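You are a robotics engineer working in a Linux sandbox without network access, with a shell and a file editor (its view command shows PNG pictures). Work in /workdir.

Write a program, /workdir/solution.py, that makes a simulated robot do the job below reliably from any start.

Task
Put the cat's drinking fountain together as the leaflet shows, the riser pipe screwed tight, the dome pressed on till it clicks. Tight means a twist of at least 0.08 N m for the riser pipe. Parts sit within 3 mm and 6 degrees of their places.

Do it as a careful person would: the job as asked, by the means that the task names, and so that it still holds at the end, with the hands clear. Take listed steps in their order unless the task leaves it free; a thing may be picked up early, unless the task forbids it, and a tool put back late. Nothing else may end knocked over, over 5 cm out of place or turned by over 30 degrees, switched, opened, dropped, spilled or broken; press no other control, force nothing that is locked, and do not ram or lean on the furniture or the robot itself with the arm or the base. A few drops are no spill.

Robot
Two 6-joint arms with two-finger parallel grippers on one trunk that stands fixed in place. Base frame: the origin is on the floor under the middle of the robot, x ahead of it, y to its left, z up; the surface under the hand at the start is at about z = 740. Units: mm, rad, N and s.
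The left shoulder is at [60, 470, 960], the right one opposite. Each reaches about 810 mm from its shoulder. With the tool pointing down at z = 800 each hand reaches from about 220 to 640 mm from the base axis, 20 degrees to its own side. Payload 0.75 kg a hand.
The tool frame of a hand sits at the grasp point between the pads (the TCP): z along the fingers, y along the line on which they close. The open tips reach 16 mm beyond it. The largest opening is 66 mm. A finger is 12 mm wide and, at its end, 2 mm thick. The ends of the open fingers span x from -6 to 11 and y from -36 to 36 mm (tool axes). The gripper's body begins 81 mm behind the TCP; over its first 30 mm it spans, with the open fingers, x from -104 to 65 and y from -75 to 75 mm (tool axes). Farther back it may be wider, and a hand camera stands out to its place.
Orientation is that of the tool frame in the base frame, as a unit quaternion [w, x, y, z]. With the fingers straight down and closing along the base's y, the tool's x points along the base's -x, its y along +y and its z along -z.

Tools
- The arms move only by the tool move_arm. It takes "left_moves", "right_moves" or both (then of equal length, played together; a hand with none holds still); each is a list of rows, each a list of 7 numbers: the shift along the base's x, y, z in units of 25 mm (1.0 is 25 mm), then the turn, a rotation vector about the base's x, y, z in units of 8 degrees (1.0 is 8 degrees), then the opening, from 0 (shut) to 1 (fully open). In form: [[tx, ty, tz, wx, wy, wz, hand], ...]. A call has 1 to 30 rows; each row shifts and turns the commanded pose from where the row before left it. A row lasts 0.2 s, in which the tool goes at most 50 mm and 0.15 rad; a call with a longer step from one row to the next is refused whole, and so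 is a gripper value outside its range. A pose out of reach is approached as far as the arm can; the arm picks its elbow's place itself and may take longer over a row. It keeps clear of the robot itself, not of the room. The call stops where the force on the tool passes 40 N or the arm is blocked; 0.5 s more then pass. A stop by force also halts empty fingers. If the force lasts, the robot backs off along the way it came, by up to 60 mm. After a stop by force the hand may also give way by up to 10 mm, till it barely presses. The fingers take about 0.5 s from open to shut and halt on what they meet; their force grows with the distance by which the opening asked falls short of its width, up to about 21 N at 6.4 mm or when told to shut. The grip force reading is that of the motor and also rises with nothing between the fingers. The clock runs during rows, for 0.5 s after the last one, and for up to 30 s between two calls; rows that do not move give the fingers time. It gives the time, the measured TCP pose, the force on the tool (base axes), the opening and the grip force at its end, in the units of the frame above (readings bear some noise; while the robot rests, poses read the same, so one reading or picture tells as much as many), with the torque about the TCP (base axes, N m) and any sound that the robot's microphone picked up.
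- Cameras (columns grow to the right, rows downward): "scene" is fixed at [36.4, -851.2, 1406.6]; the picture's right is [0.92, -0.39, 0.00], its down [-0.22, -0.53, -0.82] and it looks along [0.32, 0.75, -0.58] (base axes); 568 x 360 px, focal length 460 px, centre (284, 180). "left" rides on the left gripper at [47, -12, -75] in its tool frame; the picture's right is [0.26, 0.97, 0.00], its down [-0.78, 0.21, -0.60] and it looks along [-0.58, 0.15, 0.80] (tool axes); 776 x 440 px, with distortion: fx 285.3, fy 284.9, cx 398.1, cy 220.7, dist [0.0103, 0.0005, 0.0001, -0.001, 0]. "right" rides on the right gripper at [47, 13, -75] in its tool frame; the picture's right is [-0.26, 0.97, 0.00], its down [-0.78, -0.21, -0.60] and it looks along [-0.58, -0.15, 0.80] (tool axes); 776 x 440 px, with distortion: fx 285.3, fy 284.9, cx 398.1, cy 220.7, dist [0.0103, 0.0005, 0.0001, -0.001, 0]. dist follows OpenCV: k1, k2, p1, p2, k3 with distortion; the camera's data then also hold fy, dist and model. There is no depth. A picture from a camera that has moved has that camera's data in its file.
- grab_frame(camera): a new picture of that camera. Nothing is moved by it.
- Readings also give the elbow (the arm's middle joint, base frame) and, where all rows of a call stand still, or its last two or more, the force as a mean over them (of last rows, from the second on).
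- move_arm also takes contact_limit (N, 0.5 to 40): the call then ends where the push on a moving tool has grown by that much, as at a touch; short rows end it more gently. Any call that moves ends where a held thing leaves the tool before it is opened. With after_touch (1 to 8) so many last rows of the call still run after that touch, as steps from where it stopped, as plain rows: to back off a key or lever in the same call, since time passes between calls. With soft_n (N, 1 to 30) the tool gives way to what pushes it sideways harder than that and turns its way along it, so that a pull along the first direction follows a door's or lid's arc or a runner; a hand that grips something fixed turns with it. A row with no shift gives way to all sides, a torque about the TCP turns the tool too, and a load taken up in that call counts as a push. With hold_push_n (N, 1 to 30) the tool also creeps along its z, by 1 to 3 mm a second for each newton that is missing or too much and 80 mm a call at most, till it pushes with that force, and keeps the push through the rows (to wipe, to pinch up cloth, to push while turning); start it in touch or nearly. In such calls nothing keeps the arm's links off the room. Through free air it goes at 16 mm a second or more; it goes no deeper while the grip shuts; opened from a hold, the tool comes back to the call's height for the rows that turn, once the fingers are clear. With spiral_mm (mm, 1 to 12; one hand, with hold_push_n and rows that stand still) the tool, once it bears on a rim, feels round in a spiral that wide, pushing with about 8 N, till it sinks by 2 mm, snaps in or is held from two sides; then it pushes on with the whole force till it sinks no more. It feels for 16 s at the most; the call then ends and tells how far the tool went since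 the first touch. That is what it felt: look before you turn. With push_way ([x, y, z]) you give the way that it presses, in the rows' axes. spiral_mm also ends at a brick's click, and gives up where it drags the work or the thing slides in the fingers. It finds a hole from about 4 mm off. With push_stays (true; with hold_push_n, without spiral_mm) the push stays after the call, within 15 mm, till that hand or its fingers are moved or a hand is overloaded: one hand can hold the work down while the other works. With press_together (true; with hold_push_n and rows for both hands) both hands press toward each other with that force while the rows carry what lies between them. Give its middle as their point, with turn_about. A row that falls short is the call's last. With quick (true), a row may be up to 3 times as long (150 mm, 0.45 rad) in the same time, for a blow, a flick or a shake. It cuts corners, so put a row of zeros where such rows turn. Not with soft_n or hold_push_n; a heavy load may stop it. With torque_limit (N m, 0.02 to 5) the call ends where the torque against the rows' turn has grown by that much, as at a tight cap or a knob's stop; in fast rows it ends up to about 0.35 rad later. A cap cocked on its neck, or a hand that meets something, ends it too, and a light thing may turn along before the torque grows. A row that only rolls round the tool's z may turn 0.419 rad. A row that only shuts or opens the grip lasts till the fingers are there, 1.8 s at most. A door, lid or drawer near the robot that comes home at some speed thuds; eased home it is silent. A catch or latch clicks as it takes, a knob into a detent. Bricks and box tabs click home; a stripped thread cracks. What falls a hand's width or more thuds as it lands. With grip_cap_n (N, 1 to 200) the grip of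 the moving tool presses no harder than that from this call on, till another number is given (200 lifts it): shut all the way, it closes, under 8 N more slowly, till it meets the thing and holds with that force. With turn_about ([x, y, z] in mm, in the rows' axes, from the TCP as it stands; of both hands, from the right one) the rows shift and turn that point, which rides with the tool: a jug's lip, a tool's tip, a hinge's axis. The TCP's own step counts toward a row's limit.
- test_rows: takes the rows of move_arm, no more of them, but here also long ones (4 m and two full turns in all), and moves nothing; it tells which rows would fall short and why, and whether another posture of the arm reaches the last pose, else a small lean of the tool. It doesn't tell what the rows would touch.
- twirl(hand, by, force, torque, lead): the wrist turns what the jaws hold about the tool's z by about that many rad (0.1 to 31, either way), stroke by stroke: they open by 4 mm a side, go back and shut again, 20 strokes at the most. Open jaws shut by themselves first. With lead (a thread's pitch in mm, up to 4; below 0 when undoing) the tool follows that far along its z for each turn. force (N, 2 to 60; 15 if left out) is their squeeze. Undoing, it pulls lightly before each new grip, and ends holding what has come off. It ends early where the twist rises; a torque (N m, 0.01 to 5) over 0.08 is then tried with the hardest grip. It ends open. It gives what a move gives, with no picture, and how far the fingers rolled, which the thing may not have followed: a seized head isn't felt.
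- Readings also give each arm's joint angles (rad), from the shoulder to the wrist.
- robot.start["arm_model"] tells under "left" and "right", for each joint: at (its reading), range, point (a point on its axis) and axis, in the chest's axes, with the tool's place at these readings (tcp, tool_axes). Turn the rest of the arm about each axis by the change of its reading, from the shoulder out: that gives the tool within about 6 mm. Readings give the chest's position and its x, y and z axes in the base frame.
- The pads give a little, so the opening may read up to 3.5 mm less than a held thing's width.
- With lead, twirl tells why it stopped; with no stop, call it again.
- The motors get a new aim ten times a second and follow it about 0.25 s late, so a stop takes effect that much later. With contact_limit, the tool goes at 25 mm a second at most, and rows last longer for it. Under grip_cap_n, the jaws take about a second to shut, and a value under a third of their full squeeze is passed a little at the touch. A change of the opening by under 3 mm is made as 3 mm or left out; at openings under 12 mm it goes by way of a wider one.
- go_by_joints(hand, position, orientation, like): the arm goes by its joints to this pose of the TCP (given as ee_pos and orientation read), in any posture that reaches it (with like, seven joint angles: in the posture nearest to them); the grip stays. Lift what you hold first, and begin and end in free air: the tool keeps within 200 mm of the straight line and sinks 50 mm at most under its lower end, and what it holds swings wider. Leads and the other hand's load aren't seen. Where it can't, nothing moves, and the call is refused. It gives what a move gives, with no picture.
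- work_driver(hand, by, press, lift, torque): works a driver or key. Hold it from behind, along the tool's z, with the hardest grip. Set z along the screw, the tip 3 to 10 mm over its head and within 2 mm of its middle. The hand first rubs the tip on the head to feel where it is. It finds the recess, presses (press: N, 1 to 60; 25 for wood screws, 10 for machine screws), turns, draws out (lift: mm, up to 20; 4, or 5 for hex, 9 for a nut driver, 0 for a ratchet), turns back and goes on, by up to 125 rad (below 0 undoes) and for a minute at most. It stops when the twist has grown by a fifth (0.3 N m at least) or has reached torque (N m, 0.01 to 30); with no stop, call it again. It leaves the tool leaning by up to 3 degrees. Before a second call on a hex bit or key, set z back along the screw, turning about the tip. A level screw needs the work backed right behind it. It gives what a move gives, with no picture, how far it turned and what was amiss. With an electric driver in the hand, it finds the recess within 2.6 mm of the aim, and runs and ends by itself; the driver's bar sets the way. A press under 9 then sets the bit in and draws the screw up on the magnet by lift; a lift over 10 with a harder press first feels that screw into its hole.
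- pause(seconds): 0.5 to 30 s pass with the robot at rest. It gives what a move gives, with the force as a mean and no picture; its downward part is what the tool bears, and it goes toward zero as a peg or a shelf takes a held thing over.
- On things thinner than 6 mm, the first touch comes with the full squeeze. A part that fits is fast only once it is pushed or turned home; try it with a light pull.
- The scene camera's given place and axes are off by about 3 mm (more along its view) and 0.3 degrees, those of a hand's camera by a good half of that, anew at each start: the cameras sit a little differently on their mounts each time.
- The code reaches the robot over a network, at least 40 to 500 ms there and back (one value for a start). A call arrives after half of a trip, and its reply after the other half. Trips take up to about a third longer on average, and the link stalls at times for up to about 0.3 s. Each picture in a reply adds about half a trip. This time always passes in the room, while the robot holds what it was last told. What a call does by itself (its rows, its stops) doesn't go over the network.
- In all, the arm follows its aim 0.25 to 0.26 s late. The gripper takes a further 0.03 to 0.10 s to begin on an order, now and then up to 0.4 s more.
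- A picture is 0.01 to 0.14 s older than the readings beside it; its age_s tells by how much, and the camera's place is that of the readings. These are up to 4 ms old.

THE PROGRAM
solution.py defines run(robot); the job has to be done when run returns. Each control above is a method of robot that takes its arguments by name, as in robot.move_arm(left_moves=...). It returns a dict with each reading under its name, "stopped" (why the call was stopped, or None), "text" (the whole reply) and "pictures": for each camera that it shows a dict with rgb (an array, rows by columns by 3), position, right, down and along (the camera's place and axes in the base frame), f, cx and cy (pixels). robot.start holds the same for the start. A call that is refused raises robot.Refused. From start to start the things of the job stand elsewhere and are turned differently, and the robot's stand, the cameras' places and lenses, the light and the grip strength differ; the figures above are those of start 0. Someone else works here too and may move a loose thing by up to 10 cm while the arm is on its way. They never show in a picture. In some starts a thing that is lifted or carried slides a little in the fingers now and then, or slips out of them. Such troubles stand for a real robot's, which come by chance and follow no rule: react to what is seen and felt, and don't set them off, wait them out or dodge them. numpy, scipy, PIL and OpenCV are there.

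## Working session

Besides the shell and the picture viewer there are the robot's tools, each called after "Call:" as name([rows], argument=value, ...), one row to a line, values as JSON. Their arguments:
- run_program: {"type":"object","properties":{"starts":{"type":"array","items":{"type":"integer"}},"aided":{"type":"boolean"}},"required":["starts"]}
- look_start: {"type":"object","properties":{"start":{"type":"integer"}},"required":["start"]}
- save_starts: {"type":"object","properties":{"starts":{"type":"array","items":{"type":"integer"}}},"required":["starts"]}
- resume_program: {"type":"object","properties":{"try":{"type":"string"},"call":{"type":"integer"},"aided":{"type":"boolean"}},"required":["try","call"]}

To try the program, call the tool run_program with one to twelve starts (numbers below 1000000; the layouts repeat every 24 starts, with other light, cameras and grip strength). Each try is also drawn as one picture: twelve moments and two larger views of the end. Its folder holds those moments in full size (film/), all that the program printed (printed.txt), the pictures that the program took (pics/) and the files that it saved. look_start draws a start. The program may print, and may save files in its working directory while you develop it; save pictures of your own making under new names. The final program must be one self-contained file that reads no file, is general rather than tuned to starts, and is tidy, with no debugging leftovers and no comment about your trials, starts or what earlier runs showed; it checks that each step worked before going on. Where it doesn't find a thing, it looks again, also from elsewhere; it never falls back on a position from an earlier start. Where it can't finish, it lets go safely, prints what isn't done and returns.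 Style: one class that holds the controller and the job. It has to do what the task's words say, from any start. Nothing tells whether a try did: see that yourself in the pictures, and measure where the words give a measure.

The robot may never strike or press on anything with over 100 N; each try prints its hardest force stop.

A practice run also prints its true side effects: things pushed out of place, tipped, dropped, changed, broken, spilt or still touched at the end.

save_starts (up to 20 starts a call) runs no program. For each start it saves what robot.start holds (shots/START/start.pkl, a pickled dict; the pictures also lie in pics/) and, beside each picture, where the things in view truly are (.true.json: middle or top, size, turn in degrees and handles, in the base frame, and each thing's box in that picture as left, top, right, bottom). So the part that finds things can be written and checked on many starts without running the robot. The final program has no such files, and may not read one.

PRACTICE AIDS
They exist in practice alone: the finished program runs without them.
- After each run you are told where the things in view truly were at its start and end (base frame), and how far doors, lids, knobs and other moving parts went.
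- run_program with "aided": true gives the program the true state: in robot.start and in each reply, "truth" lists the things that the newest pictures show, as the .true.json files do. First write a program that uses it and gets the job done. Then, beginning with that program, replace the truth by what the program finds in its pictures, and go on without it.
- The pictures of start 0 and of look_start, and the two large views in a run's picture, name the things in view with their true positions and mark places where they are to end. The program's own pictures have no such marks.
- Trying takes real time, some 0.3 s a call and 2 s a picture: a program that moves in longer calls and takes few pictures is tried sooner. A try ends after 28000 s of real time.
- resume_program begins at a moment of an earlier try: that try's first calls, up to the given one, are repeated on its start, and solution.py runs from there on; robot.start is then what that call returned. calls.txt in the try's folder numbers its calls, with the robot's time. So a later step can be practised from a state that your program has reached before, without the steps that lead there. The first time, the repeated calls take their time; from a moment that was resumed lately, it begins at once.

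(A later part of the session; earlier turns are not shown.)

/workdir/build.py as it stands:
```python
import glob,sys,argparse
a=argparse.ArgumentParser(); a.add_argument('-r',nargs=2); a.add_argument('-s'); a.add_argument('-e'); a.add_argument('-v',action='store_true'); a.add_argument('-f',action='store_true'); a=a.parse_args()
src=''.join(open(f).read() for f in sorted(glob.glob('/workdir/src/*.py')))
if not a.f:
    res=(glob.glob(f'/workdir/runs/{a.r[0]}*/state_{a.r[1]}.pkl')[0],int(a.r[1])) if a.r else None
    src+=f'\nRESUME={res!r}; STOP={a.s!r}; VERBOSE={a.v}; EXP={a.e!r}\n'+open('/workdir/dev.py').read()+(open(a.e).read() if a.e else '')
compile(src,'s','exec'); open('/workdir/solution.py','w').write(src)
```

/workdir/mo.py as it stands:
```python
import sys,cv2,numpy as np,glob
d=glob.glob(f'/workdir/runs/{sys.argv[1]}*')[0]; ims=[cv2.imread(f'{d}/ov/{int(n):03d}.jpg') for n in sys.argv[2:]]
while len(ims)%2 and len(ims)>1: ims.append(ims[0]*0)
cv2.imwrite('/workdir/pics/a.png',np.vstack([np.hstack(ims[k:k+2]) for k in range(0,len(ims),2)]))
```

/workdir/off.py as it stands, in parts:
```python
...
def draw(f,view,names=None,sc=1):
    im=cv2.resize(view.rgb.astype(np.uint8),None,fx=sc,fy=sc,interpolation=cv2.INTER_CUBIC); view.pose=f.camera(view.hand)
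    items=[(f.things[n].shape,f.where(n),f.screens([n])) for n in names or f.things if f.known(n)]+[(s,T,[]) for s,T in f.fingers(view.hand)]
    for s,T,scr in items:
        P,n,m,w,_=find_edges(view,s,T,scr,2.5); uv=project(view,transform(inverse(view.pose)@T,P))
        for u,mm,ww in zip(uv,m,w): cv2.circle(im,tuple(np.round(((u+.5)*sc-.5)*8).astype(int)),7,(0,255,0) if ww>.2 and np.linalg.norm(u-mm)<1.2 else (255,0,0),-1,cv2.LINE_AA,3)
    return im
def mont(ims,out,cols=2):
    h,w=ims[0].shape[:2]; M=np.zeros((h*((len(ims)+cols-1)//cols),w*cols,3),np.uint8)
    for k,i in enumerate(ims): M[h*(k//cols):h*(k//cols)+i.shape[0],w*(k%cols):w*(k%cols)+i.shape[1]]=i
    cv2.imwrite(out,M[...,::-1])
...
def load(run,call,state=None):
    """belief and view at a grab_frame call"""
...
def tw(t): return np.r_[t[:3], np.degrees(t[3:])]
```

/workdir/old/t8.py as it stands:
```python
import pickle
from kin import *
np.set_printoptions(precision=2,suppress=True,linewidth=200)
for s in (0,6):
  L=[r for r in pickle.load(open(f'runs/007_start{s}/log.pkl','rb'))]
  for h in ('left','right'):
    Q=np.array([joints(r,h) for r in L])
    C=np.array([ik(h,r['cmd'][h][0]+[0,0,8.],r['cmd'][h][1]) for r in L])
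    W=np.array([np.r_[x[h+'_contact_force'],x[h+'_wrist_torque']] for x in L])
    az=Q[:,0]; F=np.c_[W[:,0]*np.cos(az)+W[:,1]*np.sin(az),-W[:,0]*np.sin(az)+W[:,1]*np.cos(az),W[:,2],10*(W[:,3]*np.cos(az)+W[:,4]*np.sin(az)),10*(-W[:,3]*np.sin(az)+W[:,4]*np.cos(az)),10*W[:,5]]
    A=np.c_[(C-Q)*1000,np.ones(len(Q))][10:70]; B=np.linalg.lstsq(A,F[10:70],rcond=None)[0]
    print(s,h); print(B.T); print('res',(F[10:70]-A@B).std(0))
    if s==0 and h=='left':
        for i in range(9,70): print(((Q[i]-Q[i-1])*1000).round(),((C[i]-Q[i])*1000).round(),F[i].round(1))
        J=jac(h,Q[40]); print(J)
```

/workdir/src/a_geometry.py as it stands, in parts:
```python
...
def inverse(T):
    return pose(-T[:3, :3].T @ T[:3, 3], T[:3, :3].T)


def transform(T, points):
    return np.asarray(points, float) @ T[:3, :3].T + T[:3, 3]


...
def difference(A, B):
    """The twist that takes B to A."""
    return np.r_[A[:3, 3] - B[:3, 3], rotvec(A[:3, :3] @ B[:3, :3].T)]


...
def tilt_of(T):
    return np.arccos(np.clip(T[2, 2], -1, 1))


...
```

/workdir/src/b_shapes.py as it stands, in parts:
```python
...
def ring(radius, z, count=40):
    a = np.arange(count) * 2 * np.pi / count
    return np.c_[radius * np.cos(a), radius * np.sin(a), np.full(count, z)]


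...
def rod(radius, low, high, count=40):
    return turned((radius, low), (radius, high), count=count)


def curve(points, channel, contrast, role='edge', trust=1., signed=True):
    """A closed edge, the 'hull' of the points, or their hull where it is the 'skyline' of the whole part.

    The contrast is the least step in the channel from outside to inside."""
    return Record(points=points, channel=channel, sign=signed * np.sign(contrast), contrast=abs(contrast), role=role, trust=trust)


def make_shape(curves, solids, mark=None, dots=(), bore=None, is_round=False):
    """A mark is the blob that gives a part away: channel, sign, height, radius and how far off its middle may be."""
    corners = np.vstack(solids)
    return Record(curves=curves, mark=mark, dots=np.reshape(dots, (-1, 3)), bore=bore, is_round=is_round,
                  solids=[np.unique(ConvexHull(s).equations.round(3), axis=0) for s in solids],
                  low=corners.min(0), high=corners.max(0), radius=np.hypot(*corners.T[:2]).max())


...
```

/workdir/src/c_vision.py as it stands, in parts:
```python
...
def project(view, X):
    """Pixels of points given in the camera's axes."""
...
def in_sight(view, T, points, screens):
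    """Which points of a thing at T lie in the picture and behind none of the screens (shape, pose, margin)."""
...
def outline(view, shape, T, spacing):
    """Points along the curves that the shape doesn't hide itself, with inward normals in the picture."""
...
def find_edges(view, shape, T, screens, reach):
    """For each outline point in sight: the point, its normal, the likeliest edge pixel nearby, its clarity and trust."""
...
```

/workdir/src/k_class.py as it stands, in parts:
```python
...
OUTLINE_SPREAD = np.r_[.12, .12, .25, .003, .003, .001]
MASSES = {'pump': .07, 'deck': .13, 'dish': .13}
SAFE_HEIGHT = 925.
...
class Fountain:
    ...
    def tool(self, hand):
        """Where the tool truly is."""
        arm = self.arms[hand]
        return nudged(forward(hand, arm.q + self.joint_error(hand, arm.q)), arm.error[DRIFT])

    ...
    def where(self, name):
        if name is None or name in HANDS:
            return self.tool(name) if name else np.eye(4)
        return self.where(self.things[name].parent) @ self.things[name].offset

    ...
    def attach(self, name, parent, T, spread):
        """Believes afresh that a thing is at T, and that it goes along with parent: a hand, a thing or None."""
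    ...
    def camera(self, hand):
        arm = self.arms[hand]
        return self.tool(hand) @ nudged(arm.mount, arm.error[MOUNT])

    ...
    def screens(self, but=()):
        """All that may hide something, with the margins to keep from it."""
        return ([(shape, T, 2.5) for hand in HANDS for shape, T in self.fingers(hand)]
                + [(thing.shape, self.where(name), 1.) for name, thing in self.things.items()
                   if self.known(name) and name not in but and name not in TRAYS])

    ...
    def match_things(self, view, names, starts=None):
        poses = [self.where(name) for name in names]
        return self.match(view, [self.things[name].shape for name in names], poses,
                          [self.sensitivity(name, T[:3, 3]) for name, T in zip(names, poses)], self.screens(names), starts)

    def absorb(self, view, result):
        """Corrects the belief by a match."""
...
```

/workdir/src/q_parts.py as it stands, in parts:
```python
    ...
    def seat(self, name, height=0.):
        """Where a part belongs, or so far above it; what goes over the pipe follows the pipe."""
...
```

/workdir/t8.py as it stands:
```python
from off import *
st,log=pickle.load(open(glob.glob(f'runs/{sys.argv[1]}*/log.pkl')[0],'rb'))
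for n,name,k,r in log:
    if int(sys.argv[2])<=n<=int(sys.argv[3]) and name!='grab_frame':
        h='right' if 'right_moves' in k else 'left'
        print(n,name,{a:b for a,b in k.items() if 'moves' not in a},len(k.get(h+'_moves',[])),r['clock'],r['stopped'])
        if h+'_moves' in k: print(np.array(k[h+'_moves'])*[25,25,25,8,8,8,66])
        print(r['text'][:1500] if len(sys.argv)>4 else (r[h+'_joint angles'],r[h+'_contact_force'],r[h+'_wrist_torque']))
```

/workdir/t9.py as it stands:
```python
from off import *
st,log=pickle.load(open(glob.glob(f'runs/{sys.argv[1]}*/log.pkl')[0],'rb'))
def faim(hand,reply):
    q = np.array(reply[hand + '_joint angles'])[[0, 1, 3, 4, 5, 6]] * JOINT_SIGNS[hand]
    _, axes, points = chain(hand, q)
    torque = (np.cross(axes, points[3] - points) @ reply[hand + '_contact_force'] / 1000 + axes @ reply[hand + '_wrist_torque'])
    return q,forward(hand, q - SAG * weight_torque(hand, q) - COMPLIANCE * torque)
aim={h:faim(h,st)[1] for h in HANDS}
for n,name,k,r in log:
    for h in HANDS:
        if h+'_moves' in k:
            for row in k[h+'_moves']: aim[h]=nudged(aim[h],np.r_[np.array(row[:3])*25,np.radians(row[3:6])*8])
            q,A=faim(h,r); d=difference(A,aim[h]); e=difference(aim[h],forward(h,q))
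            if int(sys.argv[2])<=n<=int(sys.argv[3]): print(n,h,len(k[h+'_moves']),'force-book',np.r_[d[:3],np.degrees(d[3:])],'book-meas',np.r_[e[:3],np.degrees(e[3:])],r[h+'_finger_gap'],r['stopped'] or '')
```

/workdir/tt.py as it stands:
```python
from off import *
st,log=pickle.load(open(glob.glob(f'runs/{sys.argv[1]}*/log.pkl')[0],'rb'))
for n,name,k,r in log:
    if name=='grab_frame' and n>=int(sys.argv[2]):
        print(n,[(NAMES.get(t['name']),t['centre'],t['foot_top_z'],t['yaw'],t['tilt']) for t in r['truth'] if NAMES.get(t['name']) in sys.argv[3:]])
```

```bash
cd /workdir; python t9.py 026 285 307; python t8.py 026 299 306 | cut -c1-150
```

```text
285 left 4 force-book [ -1.7   6.  -14.9   1.8  -0.   -0.6] book-meas [ 3.4 -3.5  6.6 -1.   0.1  0.2] 44.4 
286 left 1 force-book [-2.2  2.3 -5.5  0.6 -0.1 -0. ] book-meas [ 3.8 -2.9  6.1 -0.8 -0.   0.2] 52.5 
287 left 7 force-book [ 3.5  1.3  2.4 -0.6 -0.2  0.3] book-meas [ 1.  -8.  27.7 -2.6 -0.7 -0.2] 52.2 
288 left 4 force-book [ 2.6 -0.2  4.7 -0.4 -0.2 -0.2] book-meas [-1.7 -7.  27.9 -2.9 -0.8 -0.3] 66.1 
290 left 21 force-book [ 1.6 -1.   0.5 -0.2 -0.3 -0.1] book-meas [-2.2  1.3  2.5 -0.1 -0.4 -0. ] 66.1 
291 right 17 force-book [ 0.5 -1.9 -1.7 -0.4 -0.2 -0. ] book-meas [-0.5  2.   4.   0.7  0.   0.3] 66.1 
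293 right 25 force-book [-1.4  5.1  1.5 -0.1 -0.5  0.7] book-meas [ 2.4 -0.5  4.5  0.2 -0.3 -0.2] 66.1 
295 right 6 force-book [ 1.3 -2.2  2.1  0.  -0.4 -0.3] book-meas [ 2.4  0.3  5.8  0.2 -0.6  0.2] 44.9 
297 right 6 force-book [-1.2  0.  -2.1 -0.   0.4  0.2] book-meas [ 3.7 -0.1  7.8  0.2 -1.  -0.1] 44.9 
298 right 1 force-book [-4.2 -1.9 -9.2 -0.2  0.8 -0.2] book-meas [ 3.8 -0.   9.2  0.2 -0.9 -0.1] 29.6 
299 right 7 force-book [ 2.6  0.2  6.9  0.1 -0.9  0.2] book-meas [11.6  3.1 30.9  0.7 -3.5 -0. ] 29.6 
300 right 6 force-book [ 2.4 -2.4  5.4 -0.  -0.4  0.1] book-meas [10.7  3.  31.2  0.9 -3.8 -0.1] 29.6 
302 right 25 force-book [ 2.2 -0.8  4.4  0.5 -0.1 -0.3] book-meas [ 0.3  3.   6.6  0.9 -0.6  0.1] 29.6 
304 right 1 force-book [-1.1  0.2  1.9  0.1  0.   0.1] book-meas [ 0.3  3.   6.6  0.9 -0.6  0.1] 36.5 
305 right 7 force-book [-1.   0.7  3.5  0.5 -0.2  0.3] book-meas [ 1.2  4.  22.8  2.5 -1.4 -0.5] 36.5 
306 right 4 force-book [ 1.7 -1.8  1.9  0.   0.1  0.1] book-meas [ 0.7  3.1 21.5  2.6 -1.5 -0.1] 65.5 
299 move_arm {} 7 533.3 None
[[ 8.4  3.6 16.1  0.5 -1.8  0.   0. ]
 [-0.2 -0.1  6.3 -0.  -0.  -0.   0. ]
 [-0.2 -0.1  6.3 -0.  -0.  -0.   0. ]
 [-0.2 -0.1  6.3 -0.  -0.  -0.   0. ]
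 [-0.1 -0.   3.1 -0.  -0.  -0.   0. ]
 [-0.1 -0.   1.9 -0.  -0.  -0.   0. ]
 [-0.  -0.   1.3 -0.  -0.  -0.   0. ]]
([0.19, 0.941, 0.0, 0.97, -0.017, 1.283, -1.073], [2.5, 0.4, -6.3], [-0.05, -0.07, -0.03])
300 move_arm {} 6 535.1 None
[[-0.5  0.2 -6.5 -0.1  0.8 -0.1  0. ]
 [-0.4 -0.1 10.  -0.  -0.  -0.   0. ]
 [-0.4 -0.1 10.  -0.  -0.  -0.   0. ]
 [-0.2 -0.1  5.  -0.  -0.  -0.   0. ]
 [-0.1 -0.   3.  -0.  -0.  -0.   0. ]
 [-0.1 -0.   2.  -0.  -0.  -0.   0. ]]
([0.19, 0.923, 0.0, 0.925, -0.016, 1.367, -1.073], [0.5, 0.9, -5.8], [-0.01, -0.04, -0.05])
302 move_arm {} 25 541.7 None
[[ -5.5   2.8 -13.6  -0.4   1.7  -0.1   0. ]
 [ -2.6  -0.6  27.9  -0.   -0.   -0.1   0. ]
 [ -2.7  -0.6  27.9  -0.   -0.   -0.1   0. ]
 [ -2.7  -0.6  27.8  -0.    0.   -0.1   0. ]
 [ -1.4  -0.3  13.9  -0.    0.   -0.    0. ]
 [ -0.9   0.3   8.3   0.1   0.   -0.    0. ]
 [ -0.6  -0.1   5.6   0.    0.   -0.    0. ]
 [-25.3  25.1  -7.5  -0.2   0.6  -0.9   0. ]
 [-22.7  25.6  -0.8  -0.1  -0.2  -0.9   0. ]
 [-22.7  25.7  -0.7  -0.1  -0.2  -0.9   0. ]
 [-22.7  25.7  -0.6  -0.   -0.2  -0.9   0. ]
 [-22.7  25.7  -0.5  -0.   -0.2  -0.9   0. ]
 [-22.7  25.7  -0.3  -0.   -0.2  -0.9   0. ]
 [-22.7  25.7  -0.2   0.   -0.2  -0.9   0. ]
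 [-22.4  25.4  -0.1  -0.   -0.3  -0.9   0. ]
 [-18.8  29.7  -2.    0.2  -0.4  -0.9   0. ]
 [-24.   24.8   0.1  -0.2   0.   -1.    0. ]
 [-22.9  26.    0.2   0.1  -0.3  -1.    0. ]
 [-22.9  25.9   0.3   0.1  -0.3  -1.    0. ]
 [-11.5  12.9   0.2   0.1  -0.1  -0.5   0. ]
 [ -6.9   7.8   0.1   0.1  -0.1  -0.3   0. ]
 [ -4.6   5.2   0.1   0.   -0.   -0.2   0. ]
 [ -0.6  -4.2  -8.8  -0.7   0.5   0.3   0. ]
 [  0.    0.   -1.4   0.    0.    0.    0. ]
 [  0.    0.   -0.9   0.    0.    0.    0. ]]
([1.072, 0.572, 0.0, 1.23, -0.005, 1.386, 0.021], [-0.7, -0.3, 0.4], [-0.11, -0.04, 0.02])
304 move_arm {'grip_cap_n': 200} 1 544.0 None
[[ 0.   0.   0.   0.   0.   0.  36.4]]
([1.072, 0.572, 0.0, 1.23, -0.005, 1.386, 0.021], [-0.2, -2.6, 0.7], [-0.01, -0.03, 0.03])
305 move_arm {} 7 546.0 None
[[ 0.9  2.3  8.4  1.1 -0.3 -0.4 36.4]
 [-0.2 -0.4 11.3 -0.  -0.  -0.  36.4]
 [-0.2 -0.5 11.3 -0.  -0.  -0.  36.4]
 [-0.2 -0.5 11.3 -0.  -0.  -0.1 36.4]
 [-0.1 -0.2  5.6 -0.  -0.  -0.  36.4]
 [-0.1 -0.1  3.4 -0.  -0.  -0.  36.4]
 [-0.  -0.1  2.3 -0.  -0.  -0.  36.4]]
([1.072, 0.552, 0.0, 1.138, -0.002, 1.51, 0.021], [0.8, -0.7, -4.5], [0.01, -0.08, 0.09])
306 move_arm {} 4 547.3 None
[[-0.6 -0.1 -2.8 -0.2  0.2  0.2 66. ]
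 [-0.3 -0.6 12.5 -0.  -0.  -0.1 66. ]
 [-0.2 -0.4  7.5  0.  -0.  -0.  66. ]
 [-0.1 -0.3  5.   0.  -0.  -0.  66. ]]
([1.072, 0.546, 0.0, 1.07, 0.0, 1.59, 0.026], [-0.3, 1.1, -3.4], [0.01, -0.12, -0.05])
```

```bash
cd /workdir; sed -i "s/'dish': .13}/'dish': .19}/" src/k_class.py; python build.py -r 026 289 -s "put dome"
```

```text
(no output)
```

Call:
resume_program(try="026_start0", call=289, aided=true)

```text
start 0: the program ran to its end; ended at 613 s after 67 calls; force stops 0; side effects: none; picture: runs/027_start0/film.png
truly, at the start (base frame, mm): fountain basin middle [585.0, -87.0, 771.0], turned 80.0 degrees; water pump middle [485.0, 124.0, 764.0], turned -82.0 degrees; foam block middle [426.0, 218.0, 759.0], turned 63.0 degrees; foam block middle [417.0, 107.0, 759.0], turned -84.0 degrees; filter deck middle [603.0, 207.0, 752.0], turned -90.0 degrees; carbon filter middle [452.0, 300.0, 751.0], turned -93.0 degrees; carbon filter middle [273.0, 160.0, 747.0], turned 143.0 degrees; drinking dish middle [600.0, -373.0, 757.0], turned -90.0 degrees; spacer middle [325.0, -378.0, 751.0], turned 77.0 degrees; cascade saucer middle [448.0, -301.0, 753.0], turned -90.0 degrees; riser pipe middle [423.0, -395.0, 791.0], turned -90.0 degrees; bubbler dome middle [445.0, -465.0, 755.0], turned -90.0 degrees; dish tray middle [535.0, -373.0, 749.0], turned -90.0 degrees; filter tray middle [535.0, 207.0, 745.0], turned -90.0 degrees
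truly, at the end (base frame, mm): fountain basin middle [295.0, -33.0, 771.0], turned 78.0 degrees; filter deck middle [295.0, -32.0, 790.0], turned -102.0 degrees; carbon filter middle [283.0, -86.0, 794.0], turned -102.0 degrees; carbon filter middle [307.0, 21.0, 794.0], turned 78.0 degrees; drinking dish middle [295.0, -32.0, 809.0], turned -102.0 degrees; spacer middle [296.0, -33.0, 833.0], turned 129.0 degrees; cascade saucer middle [448.0, -301.0, 753.0], turned -90.0 degrees; riser pipe middle [295.0, -33.0, 826.0], turned 143.0 degrees; bubbler dome middle [445.0, -465.0, 755.0], turned -90.0 degrees; filter tray middle [535.0, 207.0, 745.0], turned -90.0 degrees
]
   [344] right at [297.9 -31.4 890.2] miss [ 0.5  1.1  1.6 -0.  -0.2 -0.1] gap 25.5 F [1.9, 0.5, 3.0] t 598.3 
   [345] right saw dish:220/0.81 spacer:73/0.58 S 2 cam [-0.   0.1 -0.   0.   0.  -0. ]
      spacer off seat [-0.   0.8 44.7  0.1  0.2 -0.2]
    tuck spacer 40 0
   [346] right at [297.7 -36.8 892.3] miss [-0.1  0.1  0.2 -0.1 -0.2 -0. ] gap 25.5 F [2.5, 7.6, -1.2] t 600.4 
   [347] right saw dish:231/0.81 spacer:73/0.64 S 2 cam [ 0.  -0.2 -0.  -0.   0.  -0. ]
   [348] right at [298.6 -36.5 885.6] miss [ 0.9 -0.   1.9  0.1 -0.3 -0.1] gap 25.5 F [0.4, 0.4, 3.1] t 602.4 
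   [349] right at [298.5 -32.  888.2] miss [ 1.   3.   4.5  0.6 -0.3 -0. ] gap 25.5 F [-3.0, -7.0, 1.3] t 604.1 
   [350] right at [298.  -27.4 887.4] miss [ 0.6  4.7  5.   0.9 -0.6  0.2] gap 25.2 F [-2.7, -8.5, 1.9] t 606.1 
   [351] right at [297.  -32.  877.6] miss [-0.4  0.1  0.3  0.1 -0.1  0.1] gap 25.2 F [1.2, 2.5, 1.4] t 608.0 
   [352] right saw dish:239/0.80 S 1 cam [-0.1 -0.   0.   0.   0.  -0. ]
   [353] right grip 33.8 gap 33.3 0.2
   [354] right at [296.4 -32.4 921.5] miss [-0.3  0.6  0.2 -0.3  0.3 -0. ] gap 33.3 F [0.0, 0.3, -3.5] t 611.5 
   [355] right at [296.2 -32.3 946.9] miss [-0.3  0.1  0.4 -0.   0.1 -0.1] gap 66.1 F [0.1, -0.3, -3.9] t 612.9 
   [356] right saw dish:305/0.82 pipe:20/1.00 S 4 cam [ 0.1  0.1  0.5 -0.  -0.1  0. ]
Traceback (most recent call last):
  File "solution.py", line 1422, in run
    try: f.work()
         ~~~~~~^^
  File "solution.py", line 1331, in work
    self.install(name)
    ~~~~~~~~~~~~^^^^^^
  File "solution.py", line 1414, in install
    super().install(name)
    ~~~~~~~~~~~~~~~^^^^^^
  File "solution.py", line 1321, in install
    raise RuntimeError(f"I can't fit the {name}")
RuntimeError: I can't fit the spacer
      truth filter 2 [283.0, -86.0, 794.0] [786.0, 802.0] -102.0 1 err [ 5.1 -0.5  1.3] -0.0
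      truth dish [295.0, -32.0, 809.0] [796.0, 822.0] -102.0 0 err [ 5.5  1.1 -0.5] 0.3
      truth spacer [296.0, -33.0, 833.0] [822.0, 844.0] 129.0 0 err [ 3.6  1.5 31.9] -80.7
=== end at call 356, t 612.9
[ 28.1  -2.3  -2.1 -60.8  -1.3 -22.5   0.    0.2  -0.2   4.9  -0.    0.    0.    2.2  -1.3   2.   -0.2  -1.8   0.    0.    0.   -0.   -0.    0. ] [ 1.9 -5.1  2.7  1.3 -2.4 -2.3  4.8 15.1  7.6  2.4  2.5  3.3]
[ -4.5  -7.9   4.8  19.7 -33.6 -53.7   0.    0.2   0.1   8.8   1.3   0.   -0.9   0.6   0.6   0.8  -2.2   0.5   0.   -0.    0.5   0.1  -0.1  -0. ] [ -6.8 -14.   -1.9   1.    6.7  -1.4   6.4  11.6   7.6   2.4   1.2   5.2]
```

```bash
cd /workdir; sed -n '/=== dish/,$p' runs/027*/printed.txt | cut -c1-150 | head -120; python tt.py 027 320 spacer pipe
```

```text
=== dish at call 289, t 510.4
   plan dish right cost 21 lean 0.0 seat [ 0.  0. 56.] 0.0 room 50 9.1
   [290] left at [285.8 398.8 989.9] miss [-3.9 -1.1  0.  -0.1 -0.5 -0.1] gap 66.1 F [2.4, -1.6, 0.3] t 515.5 
   [291] right at [303.1 -31.8 913.7] miss [ 2.1 -1.6  2.   0.3 -0.3 -0.2] gap 66.1 F [1.1, 1.0, 4.0] t 519.5 
   [292] right saw basin:117/0.76 deck:136/0.99 filter 1:118/1.00 filter 2:89/1.00 pipe:41/1.00 S 11 cam [-0.2 -0.5 -0.2  0.1 -0.1 -0. ]
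   plan dish right cost 21 lean 0.0 seat [ 0.  0. 56.] 0.0 room 50 9.2
   [293] right at [ 609.7 -366.5  821.5] miss [ 2.7  0.8  3.   0.  -0.2 -0.6] gap 66.1 F [1.1, 0.6, 1.2] t 525.6 
   [294] right saw dish:406/0.87 saucer:18/1.00 S 5 cam [ 0.3 -0.  -0.8 -0.1 -0.1 -0. ]
   [295] right at [ 603.3 -368.1  780.7] miss [-3.6 -0.8 -6.8 -0.2  0.8 -0.1] gap 44.9 F [-1.9, -0.9, 1.8] t 527.6 
   [296] right saw dish:342/0.88 S 5 cam [ 0.   0.1 -0.5 -0.   0.   0. ]
   [297] right at [ 607.2 -367.2  773.1] miss [ 0.3  0.2 -0.6  0.  -0.  -0. ] gap 44.9 F [-7.4, -1.3, 1.9] t 529.5 
   [298] right grip 0 gap 29.6 21.4
   [299] right at [ 602.4 -368.1  787.2] miss [ -4.7  -1.1 -10.2  -0.4   1.3   0.1] gap 29.6 F [1.8, 0.5, -7.1] t 532.9 
   [300] right at [ 597.5 -369.1  807.4] miss [-4.8 -1.1 -9.7 -0.3  1.4 -0. ] gap 29.6 F [0.9, 0.1, -6.1] t 534.7 
   [301] right saw dish:282/0.90 saucer:20/1.00 S 1 cam [ 0.1  0.1  0.   0.   0.  -0. ]
      truth filter 1 [306.0, 20.0, 794.0] [786.0, 801.0] 78.0 0 err [4.7 0.  0.9] 0.2
      truth filter 2 [282.0, -88.0, 795.0] [786.0, 804.0] -102.0 2 err [5.6 0.3 1.3] -0.1
      truth dish [590.0, -376.0, 792.0] [775.0, 809.0] -90.0 3 err [5.3 2.3 4.7] 0.2
=== put dish at call 301, t 534.7
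   [302] right at [299.  -33.1 917.8] miss [-2.3 -3.7 -3.6 -0.1  0.9  0.3] gap 29.6 F [-0.4, -0.5, 0.0] t 540.6 
   [303] right saw dish:284/0.81 S 0 cam [-0. -0. -0. -0.  0.  0.]
   [304] right at [300.  -31.4 898.9] miss [-1.3 -1.9 -6.8 -0.6  0.5  0.2] gap 29.6 F [-0.1, 0.0, -1.4] t 542.7 
   [305] right saw dish:283/0.78 S 0 cam [ 0.  0. -0.  0. -0. -0.]
      dish off seat [-1.5 -1.8 75.2 -0.6  0.5  0.2]
   [306] right at [302.6 -28.5 902.5] miss [ 1.3  1.  -3.2 -0.1 -0.2  0.3] gap 29.6 F [4.5, 5.5, -5.0] t 544.5 
   [307] right saw dish:284/0.76 S 0 cam [-0. -0. -0. -0.  0. -0.]
      dish off seat [ 1.6  1.4 78.7 -0.1 -0.2  0.3]
   [308] right at [301.4 -30.  901.2] miss [ 0.1 -0.5 -4.4 -0.4  0.1 -0.1] gap 29.6 F [5.7, 9.5, -3.9] t 546.1 
   [309] right saw dish:283/0.78 S 0 cam [ 0.  0.  0.  0. -0.  0.]
      dish off seat [ 0.2 -0.7 77.3 -0.4  0.  -0.1]
   [310] right at [301.5 -29.5 892.2] miss [ 0.2  0.  -0.5  0.  -0.1 -0.1] gap 29.6 F [0.4, -0.1, 0.8] t 548.2 
   [311] right saw dish:283/0.78 S 0 cam [ 0.  0.  0.  0. -0. -0.]
      dish off seat [ 0.1 -0.2 68.5 -0.  -0.2 -0.1]
    tuck dish 66 0
   [312] right at [295.5 -31.9 893.9] miss [-1.6  0.3 -3.  -0.3  0.1 -0. ] gap 29.6 F [5.2, 8.6, -3.5] t 550.2 
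   [313] right saw dish:282/0.80 S 0 cam [ 0.  0.  0.  0. -0.  0.]
   [314] right at [296.  -30.8 886.1] miss [-1.2  1.4 -2.4  0.1 -0.1  0.4] gap 29.6 F [0.4, 3.0, 0.3] t 552.0 
   [315] right at [299.6 -29.8 888.4] miss [ 1.1  1.6 -0.1  0.5 -0.4  0.2] gap 29.6 F [-3.4, -6.2, -4.7] t 553.6 
   [316] right at [301.9 -27.3 887.6] miss [ 0.5  2.2  0.8  0.6 -0.4  0.5] gap 29.6 F [-5.0, -8.7, -2.6] t 555.5 
   [317] right at [300.6 -30.  880.2] miss [-0.7 -0.5 -1.5 -0.2 -0.  -0.1] gap 29.6 F [-2.1, -3.0, -1.4] t 557.3 
   [318] right saw dish:282/0.83 S 0 cam [ 0.  0.  0.  0. -0.  0.]
      dish off seat [-0.9 -0.7 56.3 -0.2 -0.  -0.1]
   [319] right at [301.7 -28.5 835.2] miss [ 0.4  0.9  0.5  0.1 -0.2  0. ] gap 29.6 F [0.9, 0.9, 0.4] t 560.4 
   [320] right saw dish:232/0.84 pipe:75/0.77 S 3 cam [-0.3 -0.1  0.6  0.   0.  -0. ]
      dish off seat [-0.5  0.4 12.   0.  -0.2  0.1]
   [321] right at [302.  -27.7 824.8] miss [ 0.1  1.6  3.1  0.1 -0.3  0.2] gap 29.6 F [0.6, 0.8, 5.3] t 562.9 
   [322] right saw dish:177/0.88 pipe:97/0.72 S 4 cam [-0.1 -0.2  0.1  0.   0.  -0. ]
      dish off seat [-0.2  1.   1.1 -0.3 -0.3  0.2]
   [323] right at [302.1 -27.6 824.5] miss [-0.1  1.4  3.7  0.1 -0.2  0.4] gap 29.6 F [0.4, 0.3, 6.4] t 564.7 
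   [324] right grip 36.4 gap 36.5 0.1
   [325] right at [300.7 -28.  869.5] miss [-1.3 -0.5  0.   0.1  0.2 -0. ] gap 36.5 F [0.7, -1.0, -4.2] t 568.8 
   [326] right at [300.6 -28.3 894. ] miss [-0.1 -0.3 -0.5  0.1 -0.2  0.1] gap 65.5 F [0.4, -0.6, -3.8] t 570.1 
   [327] right saw dish:383/0.84 pipe:42/0.98 S 2 cam [ 0.1 -0.1  0.  -0.  -0.  -0. ]
      dish off seat [0.5 1.  0.2 0.3 0.1 0.4]
      truth filter 2 [282.0, -88.0, 794.0] [786.0, 802.0] -102.0 1 err [6.1 1.3 1.3] -0.1
      truth dish [295.0, -32.0, 809.0] [796.0, 822.0] -102.0 0 err [ 5.4  0.6 -0.1] 0.3
      truth spacer [325.0, -378.0, 751.0] [740.0, 762.0] 77.0 0 err [ 6.   0.3 -0. ] -76.1
=== spacer at call 327, t 570.1
   plan spacer right cost 13 lean 0.0 seat [ 0.  0. 26.] -0.52 room 50 7.0
   [328] right at [ 333.6 -374.6  805.6] miss [-1.2  1.8 -2.  -0.1  0.1  0. ] gap 65.5 F [1.3, 0.9, 2.1] t 576.2 
   [329] right saw saucer:87/1.00 spacer:78/0.95 S 3 cam [ 0.6  0.  -0.2 -0.   0.1 -0. ]
   [330] right at [ 333.  -375.3  775.3] miss [-1.7  1.1 -1.8 -0.1  0.3  0.4] gap 42.6 F [0.2, 0.6, 1.6] t 578.0 
   [331] right saw saucer:30/1.00 spacer:99/0.74 S 3 cam [ 0.3  0.  -0.3  0.   0.   0. ]
   [332] right at [ 335.3 -375.   761.5] miss [ 0.6  1.1 -1.7  0.1 -0.1  0.1] gap 42.6 F [-2.3, 0.7, 3.4] t 579.8 
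   [333] right at [ 335.1 -375.6  763. ] miss [ 0.3  0.5 -0.3  0.1  0.   0. ] gap 42.6 F [-0.3, 0.3, -4.3] t 581.1 
   [334] right grip 0 gap 25.5 12.7
   [335] right at [ 340.1 -373.8  790.5] miss [ 2.8  1.4  1.1  0.3 -0.5  0. ] gap 25.5 F [-0.5, 0.6, -4.4] t 585.0 
   [336] right at [ 341.3 -373.9  822.2] miss [ 1.2 -0.   1.6  0.  -0.6  0.1] gap 25.5 F [-1.2, -0.3, -3.3] t 586.8 
   [337] right saw spacer:71/0.55 S 5 cam [-0.  0.  0. -0. -0. -0.]
      truth filter 2 [282.0, -88.0, 794.0] [786.0, 802.0] -102.0 1 err [6.3 1.5 1.3] -0.1
      truth dish [295.0, -32.0, 809.0] [796.0, 822.0] -102.0 0 err [ 5.5  0.9 -0.1] 0.3
      truth spacer [333.0, -376.0, 810.0] [798.0, 822.0] 78.0 2 err [ 5.9  0.9 -1. ] -84.7
=== put spacer at call 337, t 586.8
   [338] right at [298.  -34.4 922.1] miss [ 0.8 -0.2  3.7  0.4 -0.1 -0.1] gap 25.5 F [0.5, 1.4, 2.0] t 591.9 
   [339] right saw dish:246/0.86 pipe:29/0.97 spacer:71/0.56 S 5 cam [ 0.1 -0.1  0.4  0.   0.   0. ]
   [340] right at [298.2 -32.4 904.1] miss [ 0.8  0.8  1.9  0.3  0.  -0.1] gap 25.5 F [1.0, 1.2, 2.4] t 594.1 
   [341] right saw dish:230/0.84 spacer:73/0.63 S 4 cam [-0.1  0.  -0.   0.   0.  -0. ]
      spacer off seat [-0.2  0.7 58.3  0.7  1.2 -0.3]
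   [342] right at [296.8 -31.9 902.4] miss [-0.6  0.8  0.6 -0.   0.   0.1] gap 25.5 F [0.2, -1.2, 1.7] t 595.8 
   [343] right saw dish:225/0.80 spacer:73/0.64 S 1 cam [-0.  0.  0.  0.  0. -0.]
      spacer off seat [-0.7  1.1 57.1  0.4  0.5  0.2]
   [344] right at [297.9 -31.4 890.2] miss [ 0.5  1.1  1.6 -0.  -0.2 -0.1] gap 25.5 F [1.9, 0.5, 3.0] t 598.3 
   [345] right saw dish:220/0.81 spacer:73/0.58 S 2 cam [-0.   0.1 -0.   0.   0.  -0. ]
      spacer off seat [-0.   0.8 44.7  0.1  0.2 -0.2]
    tuck spacer 40 0
   [346] right at [297.7 -36.8 892.3] miss [-0.1  0.1  0.2 -0.1 -0.2 -0. ] gap 25.5 F [2.5, 7.6, -1.2] t 600.4 
   [347] right saw dish:231/0.81 spacer:73/0.64 S 2 cam [ 0.  -0.2 -0.  -0.   0.  -0. ]
   [348] right at [298.6 -36.5 885.6] miss [ 0.9 -0.   1.9  0.1 -0.3 -0.1] gap 25.5 F [0.4, 0.4, 3.1] t 602.4 
   [349] right at [298.5 -32.  888.2] miss [ 1.   3.   4.5  0.6 -0.3 -0. ] gap 25.5 F [-3.0, -7.0, 1.3] t 604.1 
   [350] right at [298.  -27.4 887.4] miss [ 0.6  4.7  5.   0.9 -0.6  0.2] gap 25.2 F [-2.7, -8.5, 1.9] t 606.1 
   [351] right at [297.  -32.  877.6] miss [-0.4  0.1  0.3  0.1 -0.1  0.1] gap 25.2 F [1.2, 2.5, 1.4] t 608.0 
   [352] right saw dish:239/0.80 S 1 cam [-0.1 -0.   0.   0.   0.  -0. ]
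   [353] right grip 33.8 gap 33.3 0.2
   [354] right at [296.4 -32.4 921.5] miss [-0.3  0.6  0.2 -0.3  0.3 -0. ] gap 33.3 F [0.0, 0.3, -3.5] t 611.5 
   [355] right at [296.2 -32.3 946.9] miss [-0.3  0.1  0.4 -0.   0.1 -0.1] gap 66.1 F [0.1, -0.3, -3.9] t 612.9 
   [356] right saw dish:305/0.82 pipe:20/1.00 S 4 cam [ 0.1  0.1  0.5 -0.  -0.1  0. ]
Traceback (most recent call last):
  File "solution.py", line 1422, in run
    try: f.work()
         ~~~~~~^^
  File "solution.py", line 1331, in work
    self.install(name)
    ~~~~~~~~~~~~^^^^^^
  File "solution.py", line 1414, in install
    super().install(name)
    ~~~~~~~~~~~~~~~^^^^^^
  File "solution.py", line 1321, in install
    raise RuntimeError(f"I can't fit the {name}")
RuntimeError: I can't fit the spacer
      truth filter 2 [283.0, -86.0, 794.0] [786.0, 802.0] -102.0 1 err [ 5.1 -0.5  1.3] -0.0
      truth dish [295.0, -32.0, 809.0] [796.0, 822.0] -102.0 0 err [ 5.5  1.1 -0.5] 0.3
      truth spacer [296.0, -33.0, 833.0] [822.0, 844.0] 129.0 0 err [ 3.6  1.5 31.9] -80.7
=== end at call 356, t 612.9
[ 28.1  -2.3  -2.1 -60.8  -1.3 -22.5   0.    0.2  -0.2   4.9  -0.    0.    0.    2.2  -1.3   2.   -0.2  -1.8   0.    0.    0.   -0.   -0.    0. ] [ 1.
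[ -4.5  -7.9   4.8  19.7 -33.6 -53.7   0.    0.2   0.1   8.8   1.3   0.   -0.9   0.6   0.6   0.8  -2.2   0.5   0.   -0.    0.5   0.1  -0.1  -0. ] [ -6
320 [('spacer', [325.0, -378.0, 751.0], [740.0, 762.0], 77.0, 0), ('pipe', [295.0, -33.0, 826.0], [778.0, 873.0], 142.0, 0)]
322 [('spacer', [325.0, -378.0, 751.0], [740.0, 762.0], 77.0, 0), ('pipe', [295.0, -33.0, 826.0], [778.0, 873.0], 142.0, 0)]
327 [('spacer', [325.0, -378.0, 751.0], [740.0, 762.0], 77.0, 0), ('pipe', [295.0, -33.0, 826.0], [778.0, 873.0], 142.0, 0)]
329 [('spacer', [325.0, -378.0, 751.0], [740.0, 762.0], 77.0, 0), ('pipe', [295.0, -33.0, 826.0], [778.0, 873.0], 142.0, 0)]
331 [('spacer', [325.0, -378.0, 751.0], [740.0, 762.0], 77.0, 0), ('pipe', [295.0, -33.0, 826.0], [778.0, 873.0], 142.0, 0)]
337 [('spacer', [333.0, -376.0, 810.0], [798.0, 822.0], 78.0, 2), ('pipe', [295.0, -33.0, 826.0], [778.0, 873.0], 142.0, 0)]
339 [('spacer', [293.0, -35.0, 910.0], [895.0, 925.0], 133.0, 15), ('pipe', [295.0, -33.0, 826.0], [778.0, 873.0], 142.0, 0)]
341 [('spacer', [293.0, -34.0, 891.0], [877.0, 906.0], 135.0, 15), ('pipe', [295.0, -33.0, 826.0], [778.0, 873.0], 142.0, 0)]
343 [('spacer', [293.0, -33.0, 890.0], [876.0, 904.0], 136.0, 15), ('pipe', [295.0, -33.0, 826.0], [778.0, 873.0], 142.0, 0)]
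345 [('spacer', [294.0, -33.0, 877.0], [863.0, 891.0], 136.0, 15), ('pipe', [295.0, -33.0, 826.0], [778.0, 873.0], 142.0, 0)]
347 [('spacer', [294.0, -37.0, 880.0], [864.0, 896.0], 136.0, 21), ('pipe', [295.0, -33.0, 826.0], [778.0, 873.0], 142.0, 0)]
352 [('spacer', [293.0, -34.0, 865.0], [851.0, 879.0], 138.0, 12), ('pipe', [295.0, -33.0, 826.0], [778.0, 873.0], 143.0, 0)]
356 [('spacer', [296.0, -33.0, 833.0], [822.0, 844.0], 129.0, 0), ('pipe', [295.0, -33.0, 826.0], [778.0, 873.0], 143.0, 0)]
```

```bash
cd /workdir; python mo.py 027 331 337 339 347 352 356
```

```text
(no output)
```

View /workdir/pics/a.png

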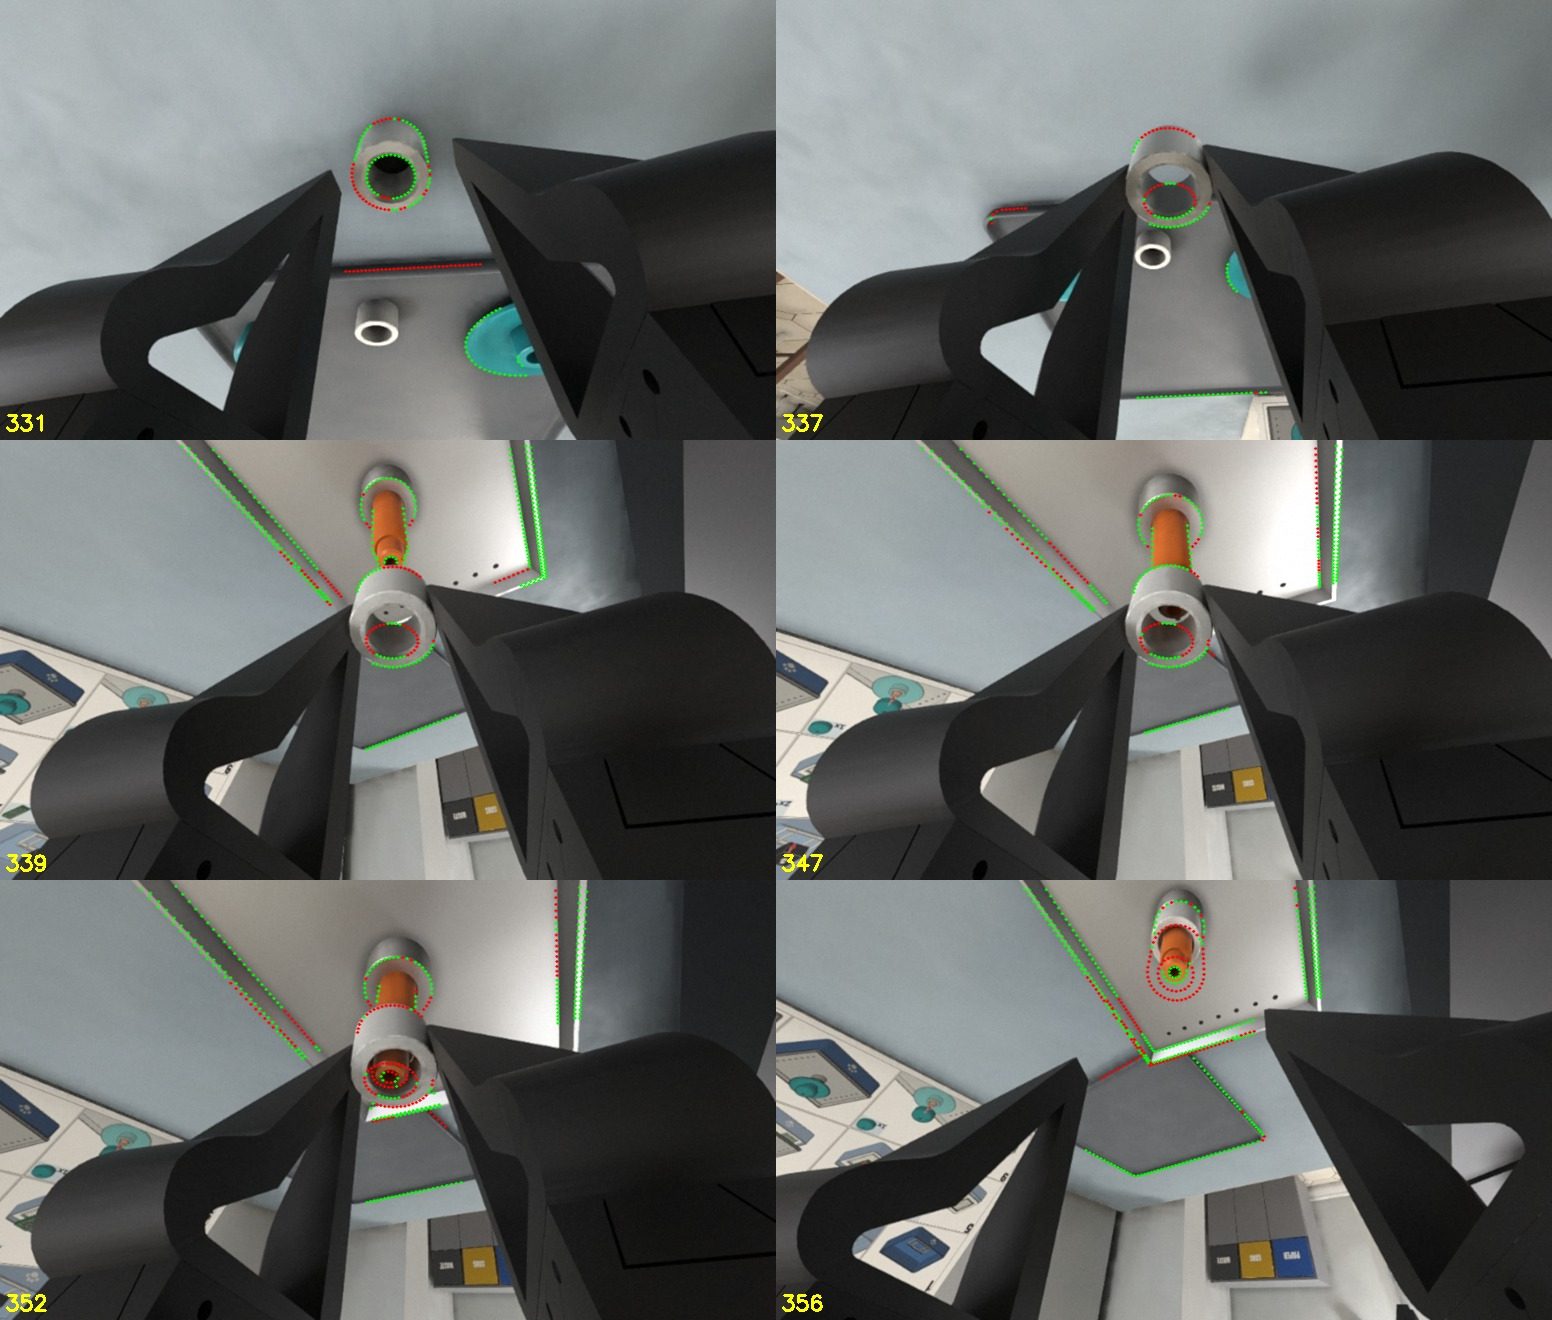

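```bash
cd /workdir; cat > t11.py <<'E'
from off import *
def spacer(p):
    R,r,H,rb=p
    return make_shape([curve(rod(R,0,H),'light',3,'hull',signed=False)]+[curve(points, 'light', 3, signed=False) for points in (ring(R,H),ring(r,H),ring(rb,0))],
            [rod(R, 0, H, 20)], bore=(r, 0, H), is_round=True)
cases=[]
f0,_=load('027',337); held=f0.things['spacer'].offset
for call in (329,331,337,339,341,345,347,352,356):
    f,v=load('027',call)
    if 337<=call<356: f.attach('spacer','right',f.tool('right')@held,[1,1,1,.03,.03,.03])
    if call==356: f.attach('spacer','dish',f.seat('spacer'),[1,1,1,.03,.03,.03])
    cases.append((f,v))
def resid(p,show=False,reach=2.5):
    s=spacer(p); out=[]
    for f,v in cases:
        f.things['spacer'].shape=s
        r=f.match_things(v,['spacer']); T=r.poses[0]; cam=v.pose; v.pose=r.camera
        scr=[(a,r.camera@inverse(cam)@b,c) for a,b,c in f.screens(['spacer'])]
        P,n,c=outline(v,s,T,4.); seen=in_sight(v,T,P,scr); c=c[seen]
        P,n,m,w,_=find_edges(v,s,T,scr,reach); X=transform(inverse(v.pose)@T,P); e=((m-project(v,X))*n).sum(1)
        if show:
            print(r.scores,round(r.surprise,1),tw(difference(T,f.where('spacer'))),np.degrees(tilt_of(T)).round(1),[t['tilt'] for t in f.truth if t['name']=='spacer'])
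            print('   ',[(int(k),int((c==k).sum()),int((w[c==k]>.2).sum()),np.round(np.percentile(e[(c==k)&(w>.2)],[10,50,90]),1).tolist()) for k in np.unique(c) if ((c==k)&(w>.2)).any()])
        out.append(np.where(w>.2,np.minimum(e**2,1.5),1.5).mean()); v.pose=cam
    return np.mean(out)
p=np.array([13.3,8.6,22,8.6]); best=resid(p)
for step in (.3,.15,.07):
    for it in range(2):
      for k in (0,1,3):
        for sg in (1,-1):
            q=p.copy(); q[k]+=sg*step; c=resid(q)
            if c<best: best,p=c,q; break
    print(step,best,p.round(2).tolist(),flush=True)
resid(p,True)
ims=[]
for f,v in cases:
    f.things['spacer'].shape=spacer(p); r=f.match_things(v,['spacer']); f.absorb(v,r); ims.append(draw(f,v,['spacer'],3)[60:780,900:1420])
mont(ims,'pics/b.png',3)
E
OMP_NUM_THREADS=1 python t11.py
```

```text
0.3 0.42750396265197105 [13.6, 8.3, 22.0, 8.9]
0.15 0.42750396265197105 [13.6, 8.3, 22.0, 8.9]
0.07 0.4138503263752488 [13.74, 8.44, 22.0, 8.97]
[namespace(count=135, share=np.float64(0.9629629629629629))] 1.3 [-0.   0.5 -0.2  0.  -0.1 -2.4] 0.1 [0]
    [(0, 50, 50, [-0.3, 0.0, 0.3]), (1, 46, 46, [-0.3, 0.1, 0.7]), (2, 28, 28, [-1.1, -0.2, 0.4]), (3, 10, 10, [-0.3, -0.2, 0.0])]
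[namespace(count=168, share=np.float64(0.75))] 1.9 [ 0.3 -0.  -0.2 -0.  -0.  -2.1] 0.1 [0]
    [(0, 65, 59, [-0.5, 0.0, 1.0]), (1, 57, 53, [-0.4, 0.3, 1.5]), (2, 35, 35, [-1.8, -0.4, 0.7]), (3, 11, 11, [-0.6, -0.5, -0.3])]
[namespace(count=131, share=np.float64(0.8244274809160306))] 17.6 [ 3.8  0.4  0.9 -0.5 -2.5 -0.1] 3.7 [2]
    [(0, 40, 39, [-0.4, -0.0, 0.4]), (1, 41, 33, [-0.4, 0.1, 1.9]), (2, 40, 38, [-0.8, 0.1, 1.1]), (3, 12, 12, [-0.3, -0.1, 0.2])]
[namespace(count=133, share=np.float64(0.8195488721804511))] 15.5 [ 1.7  3.1  1.6  1.2 -0.6  0. ] 15.8 [15]
    [(0, 40, 40, [-0.2, -0.0, 0.1]), (1, 42, 41, [-0.1, 0.1, 0.5]), (2, 39, 28, [-2.0, -0.2, 1.1]), (3, 12, 12, [-1.0, -0.6, -0.3])]
[namespace(count=133, share=np.float64(0.8120300751879699))] 15.5 [ 1.6  3.2  1.5  1.1 -0.5  0.1] 15.6 [15]
    [(0, 40, 39, [-0.2, -0.0, 0.3]), (1, 42, 42, [-0.2, 0.1, 0.6]), (2, 39, 29, [-1.9, -0.1, 1.0]), (3, 12, 12, [-0.9, -0.6, 0.0])]
[namespace(count=121, share=np.float64(0.8016528925619835))] 15.4 [ 1.5  3.4  1.1  1.  -0.1  0.1] 15.6 [15]
    [(0, 39, 39, [-0.5, 0.0, 0.6]), (1, 40, 40, [-0.8, 0.0, 0.6]), (2, 39, 36, [-1.9, -0.6, 0.7]), (3, 2, 2, [-0.7, -0.7, -0.7])]
[namespace(count=127, share=np.float64(0.7952755905511811))] 15.0 [ 1.5  3.   1.9  1.  -0.5  0.2] 21.2 [21]
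    [(0, 40, 40, [-0.2, -0.0, 0.3]), (1, 42, 42, [-0.2, 0.0, 0.4]), (2, 39, 34, [-2.1, -0.7, 1.1]), (3, 6, 6, [-0.8, -0.5, -0.1])]
[namespace(count=120, share=np.float64(0.8333333333333334))] 11.6 [ 1.4  2.5  1.2 -2.1 -0.8 -0.9] 14.5 [12]
    [(0, 40, 40, [-0.8, 0.1, 0.2]), (1, 40, 25, [-1.0, 0.1, 1.5]), (2, 38, 38, [-0.3, 0.0, 0.3])]
[namespace(count=38, share=np.float64(0.8421052631578947))] 0.4 [ 0.4 -0.3 -0.4  0.1 -0.2 -0. ] 0.4 [0]
    [(0, 15, 15, [-0.4, 0.2, 0.6]), (1, 24, 23, [-0.6, 0.1, 1.2]), (2, 2, 2, [1.1, 1.3, 1.4])]
```

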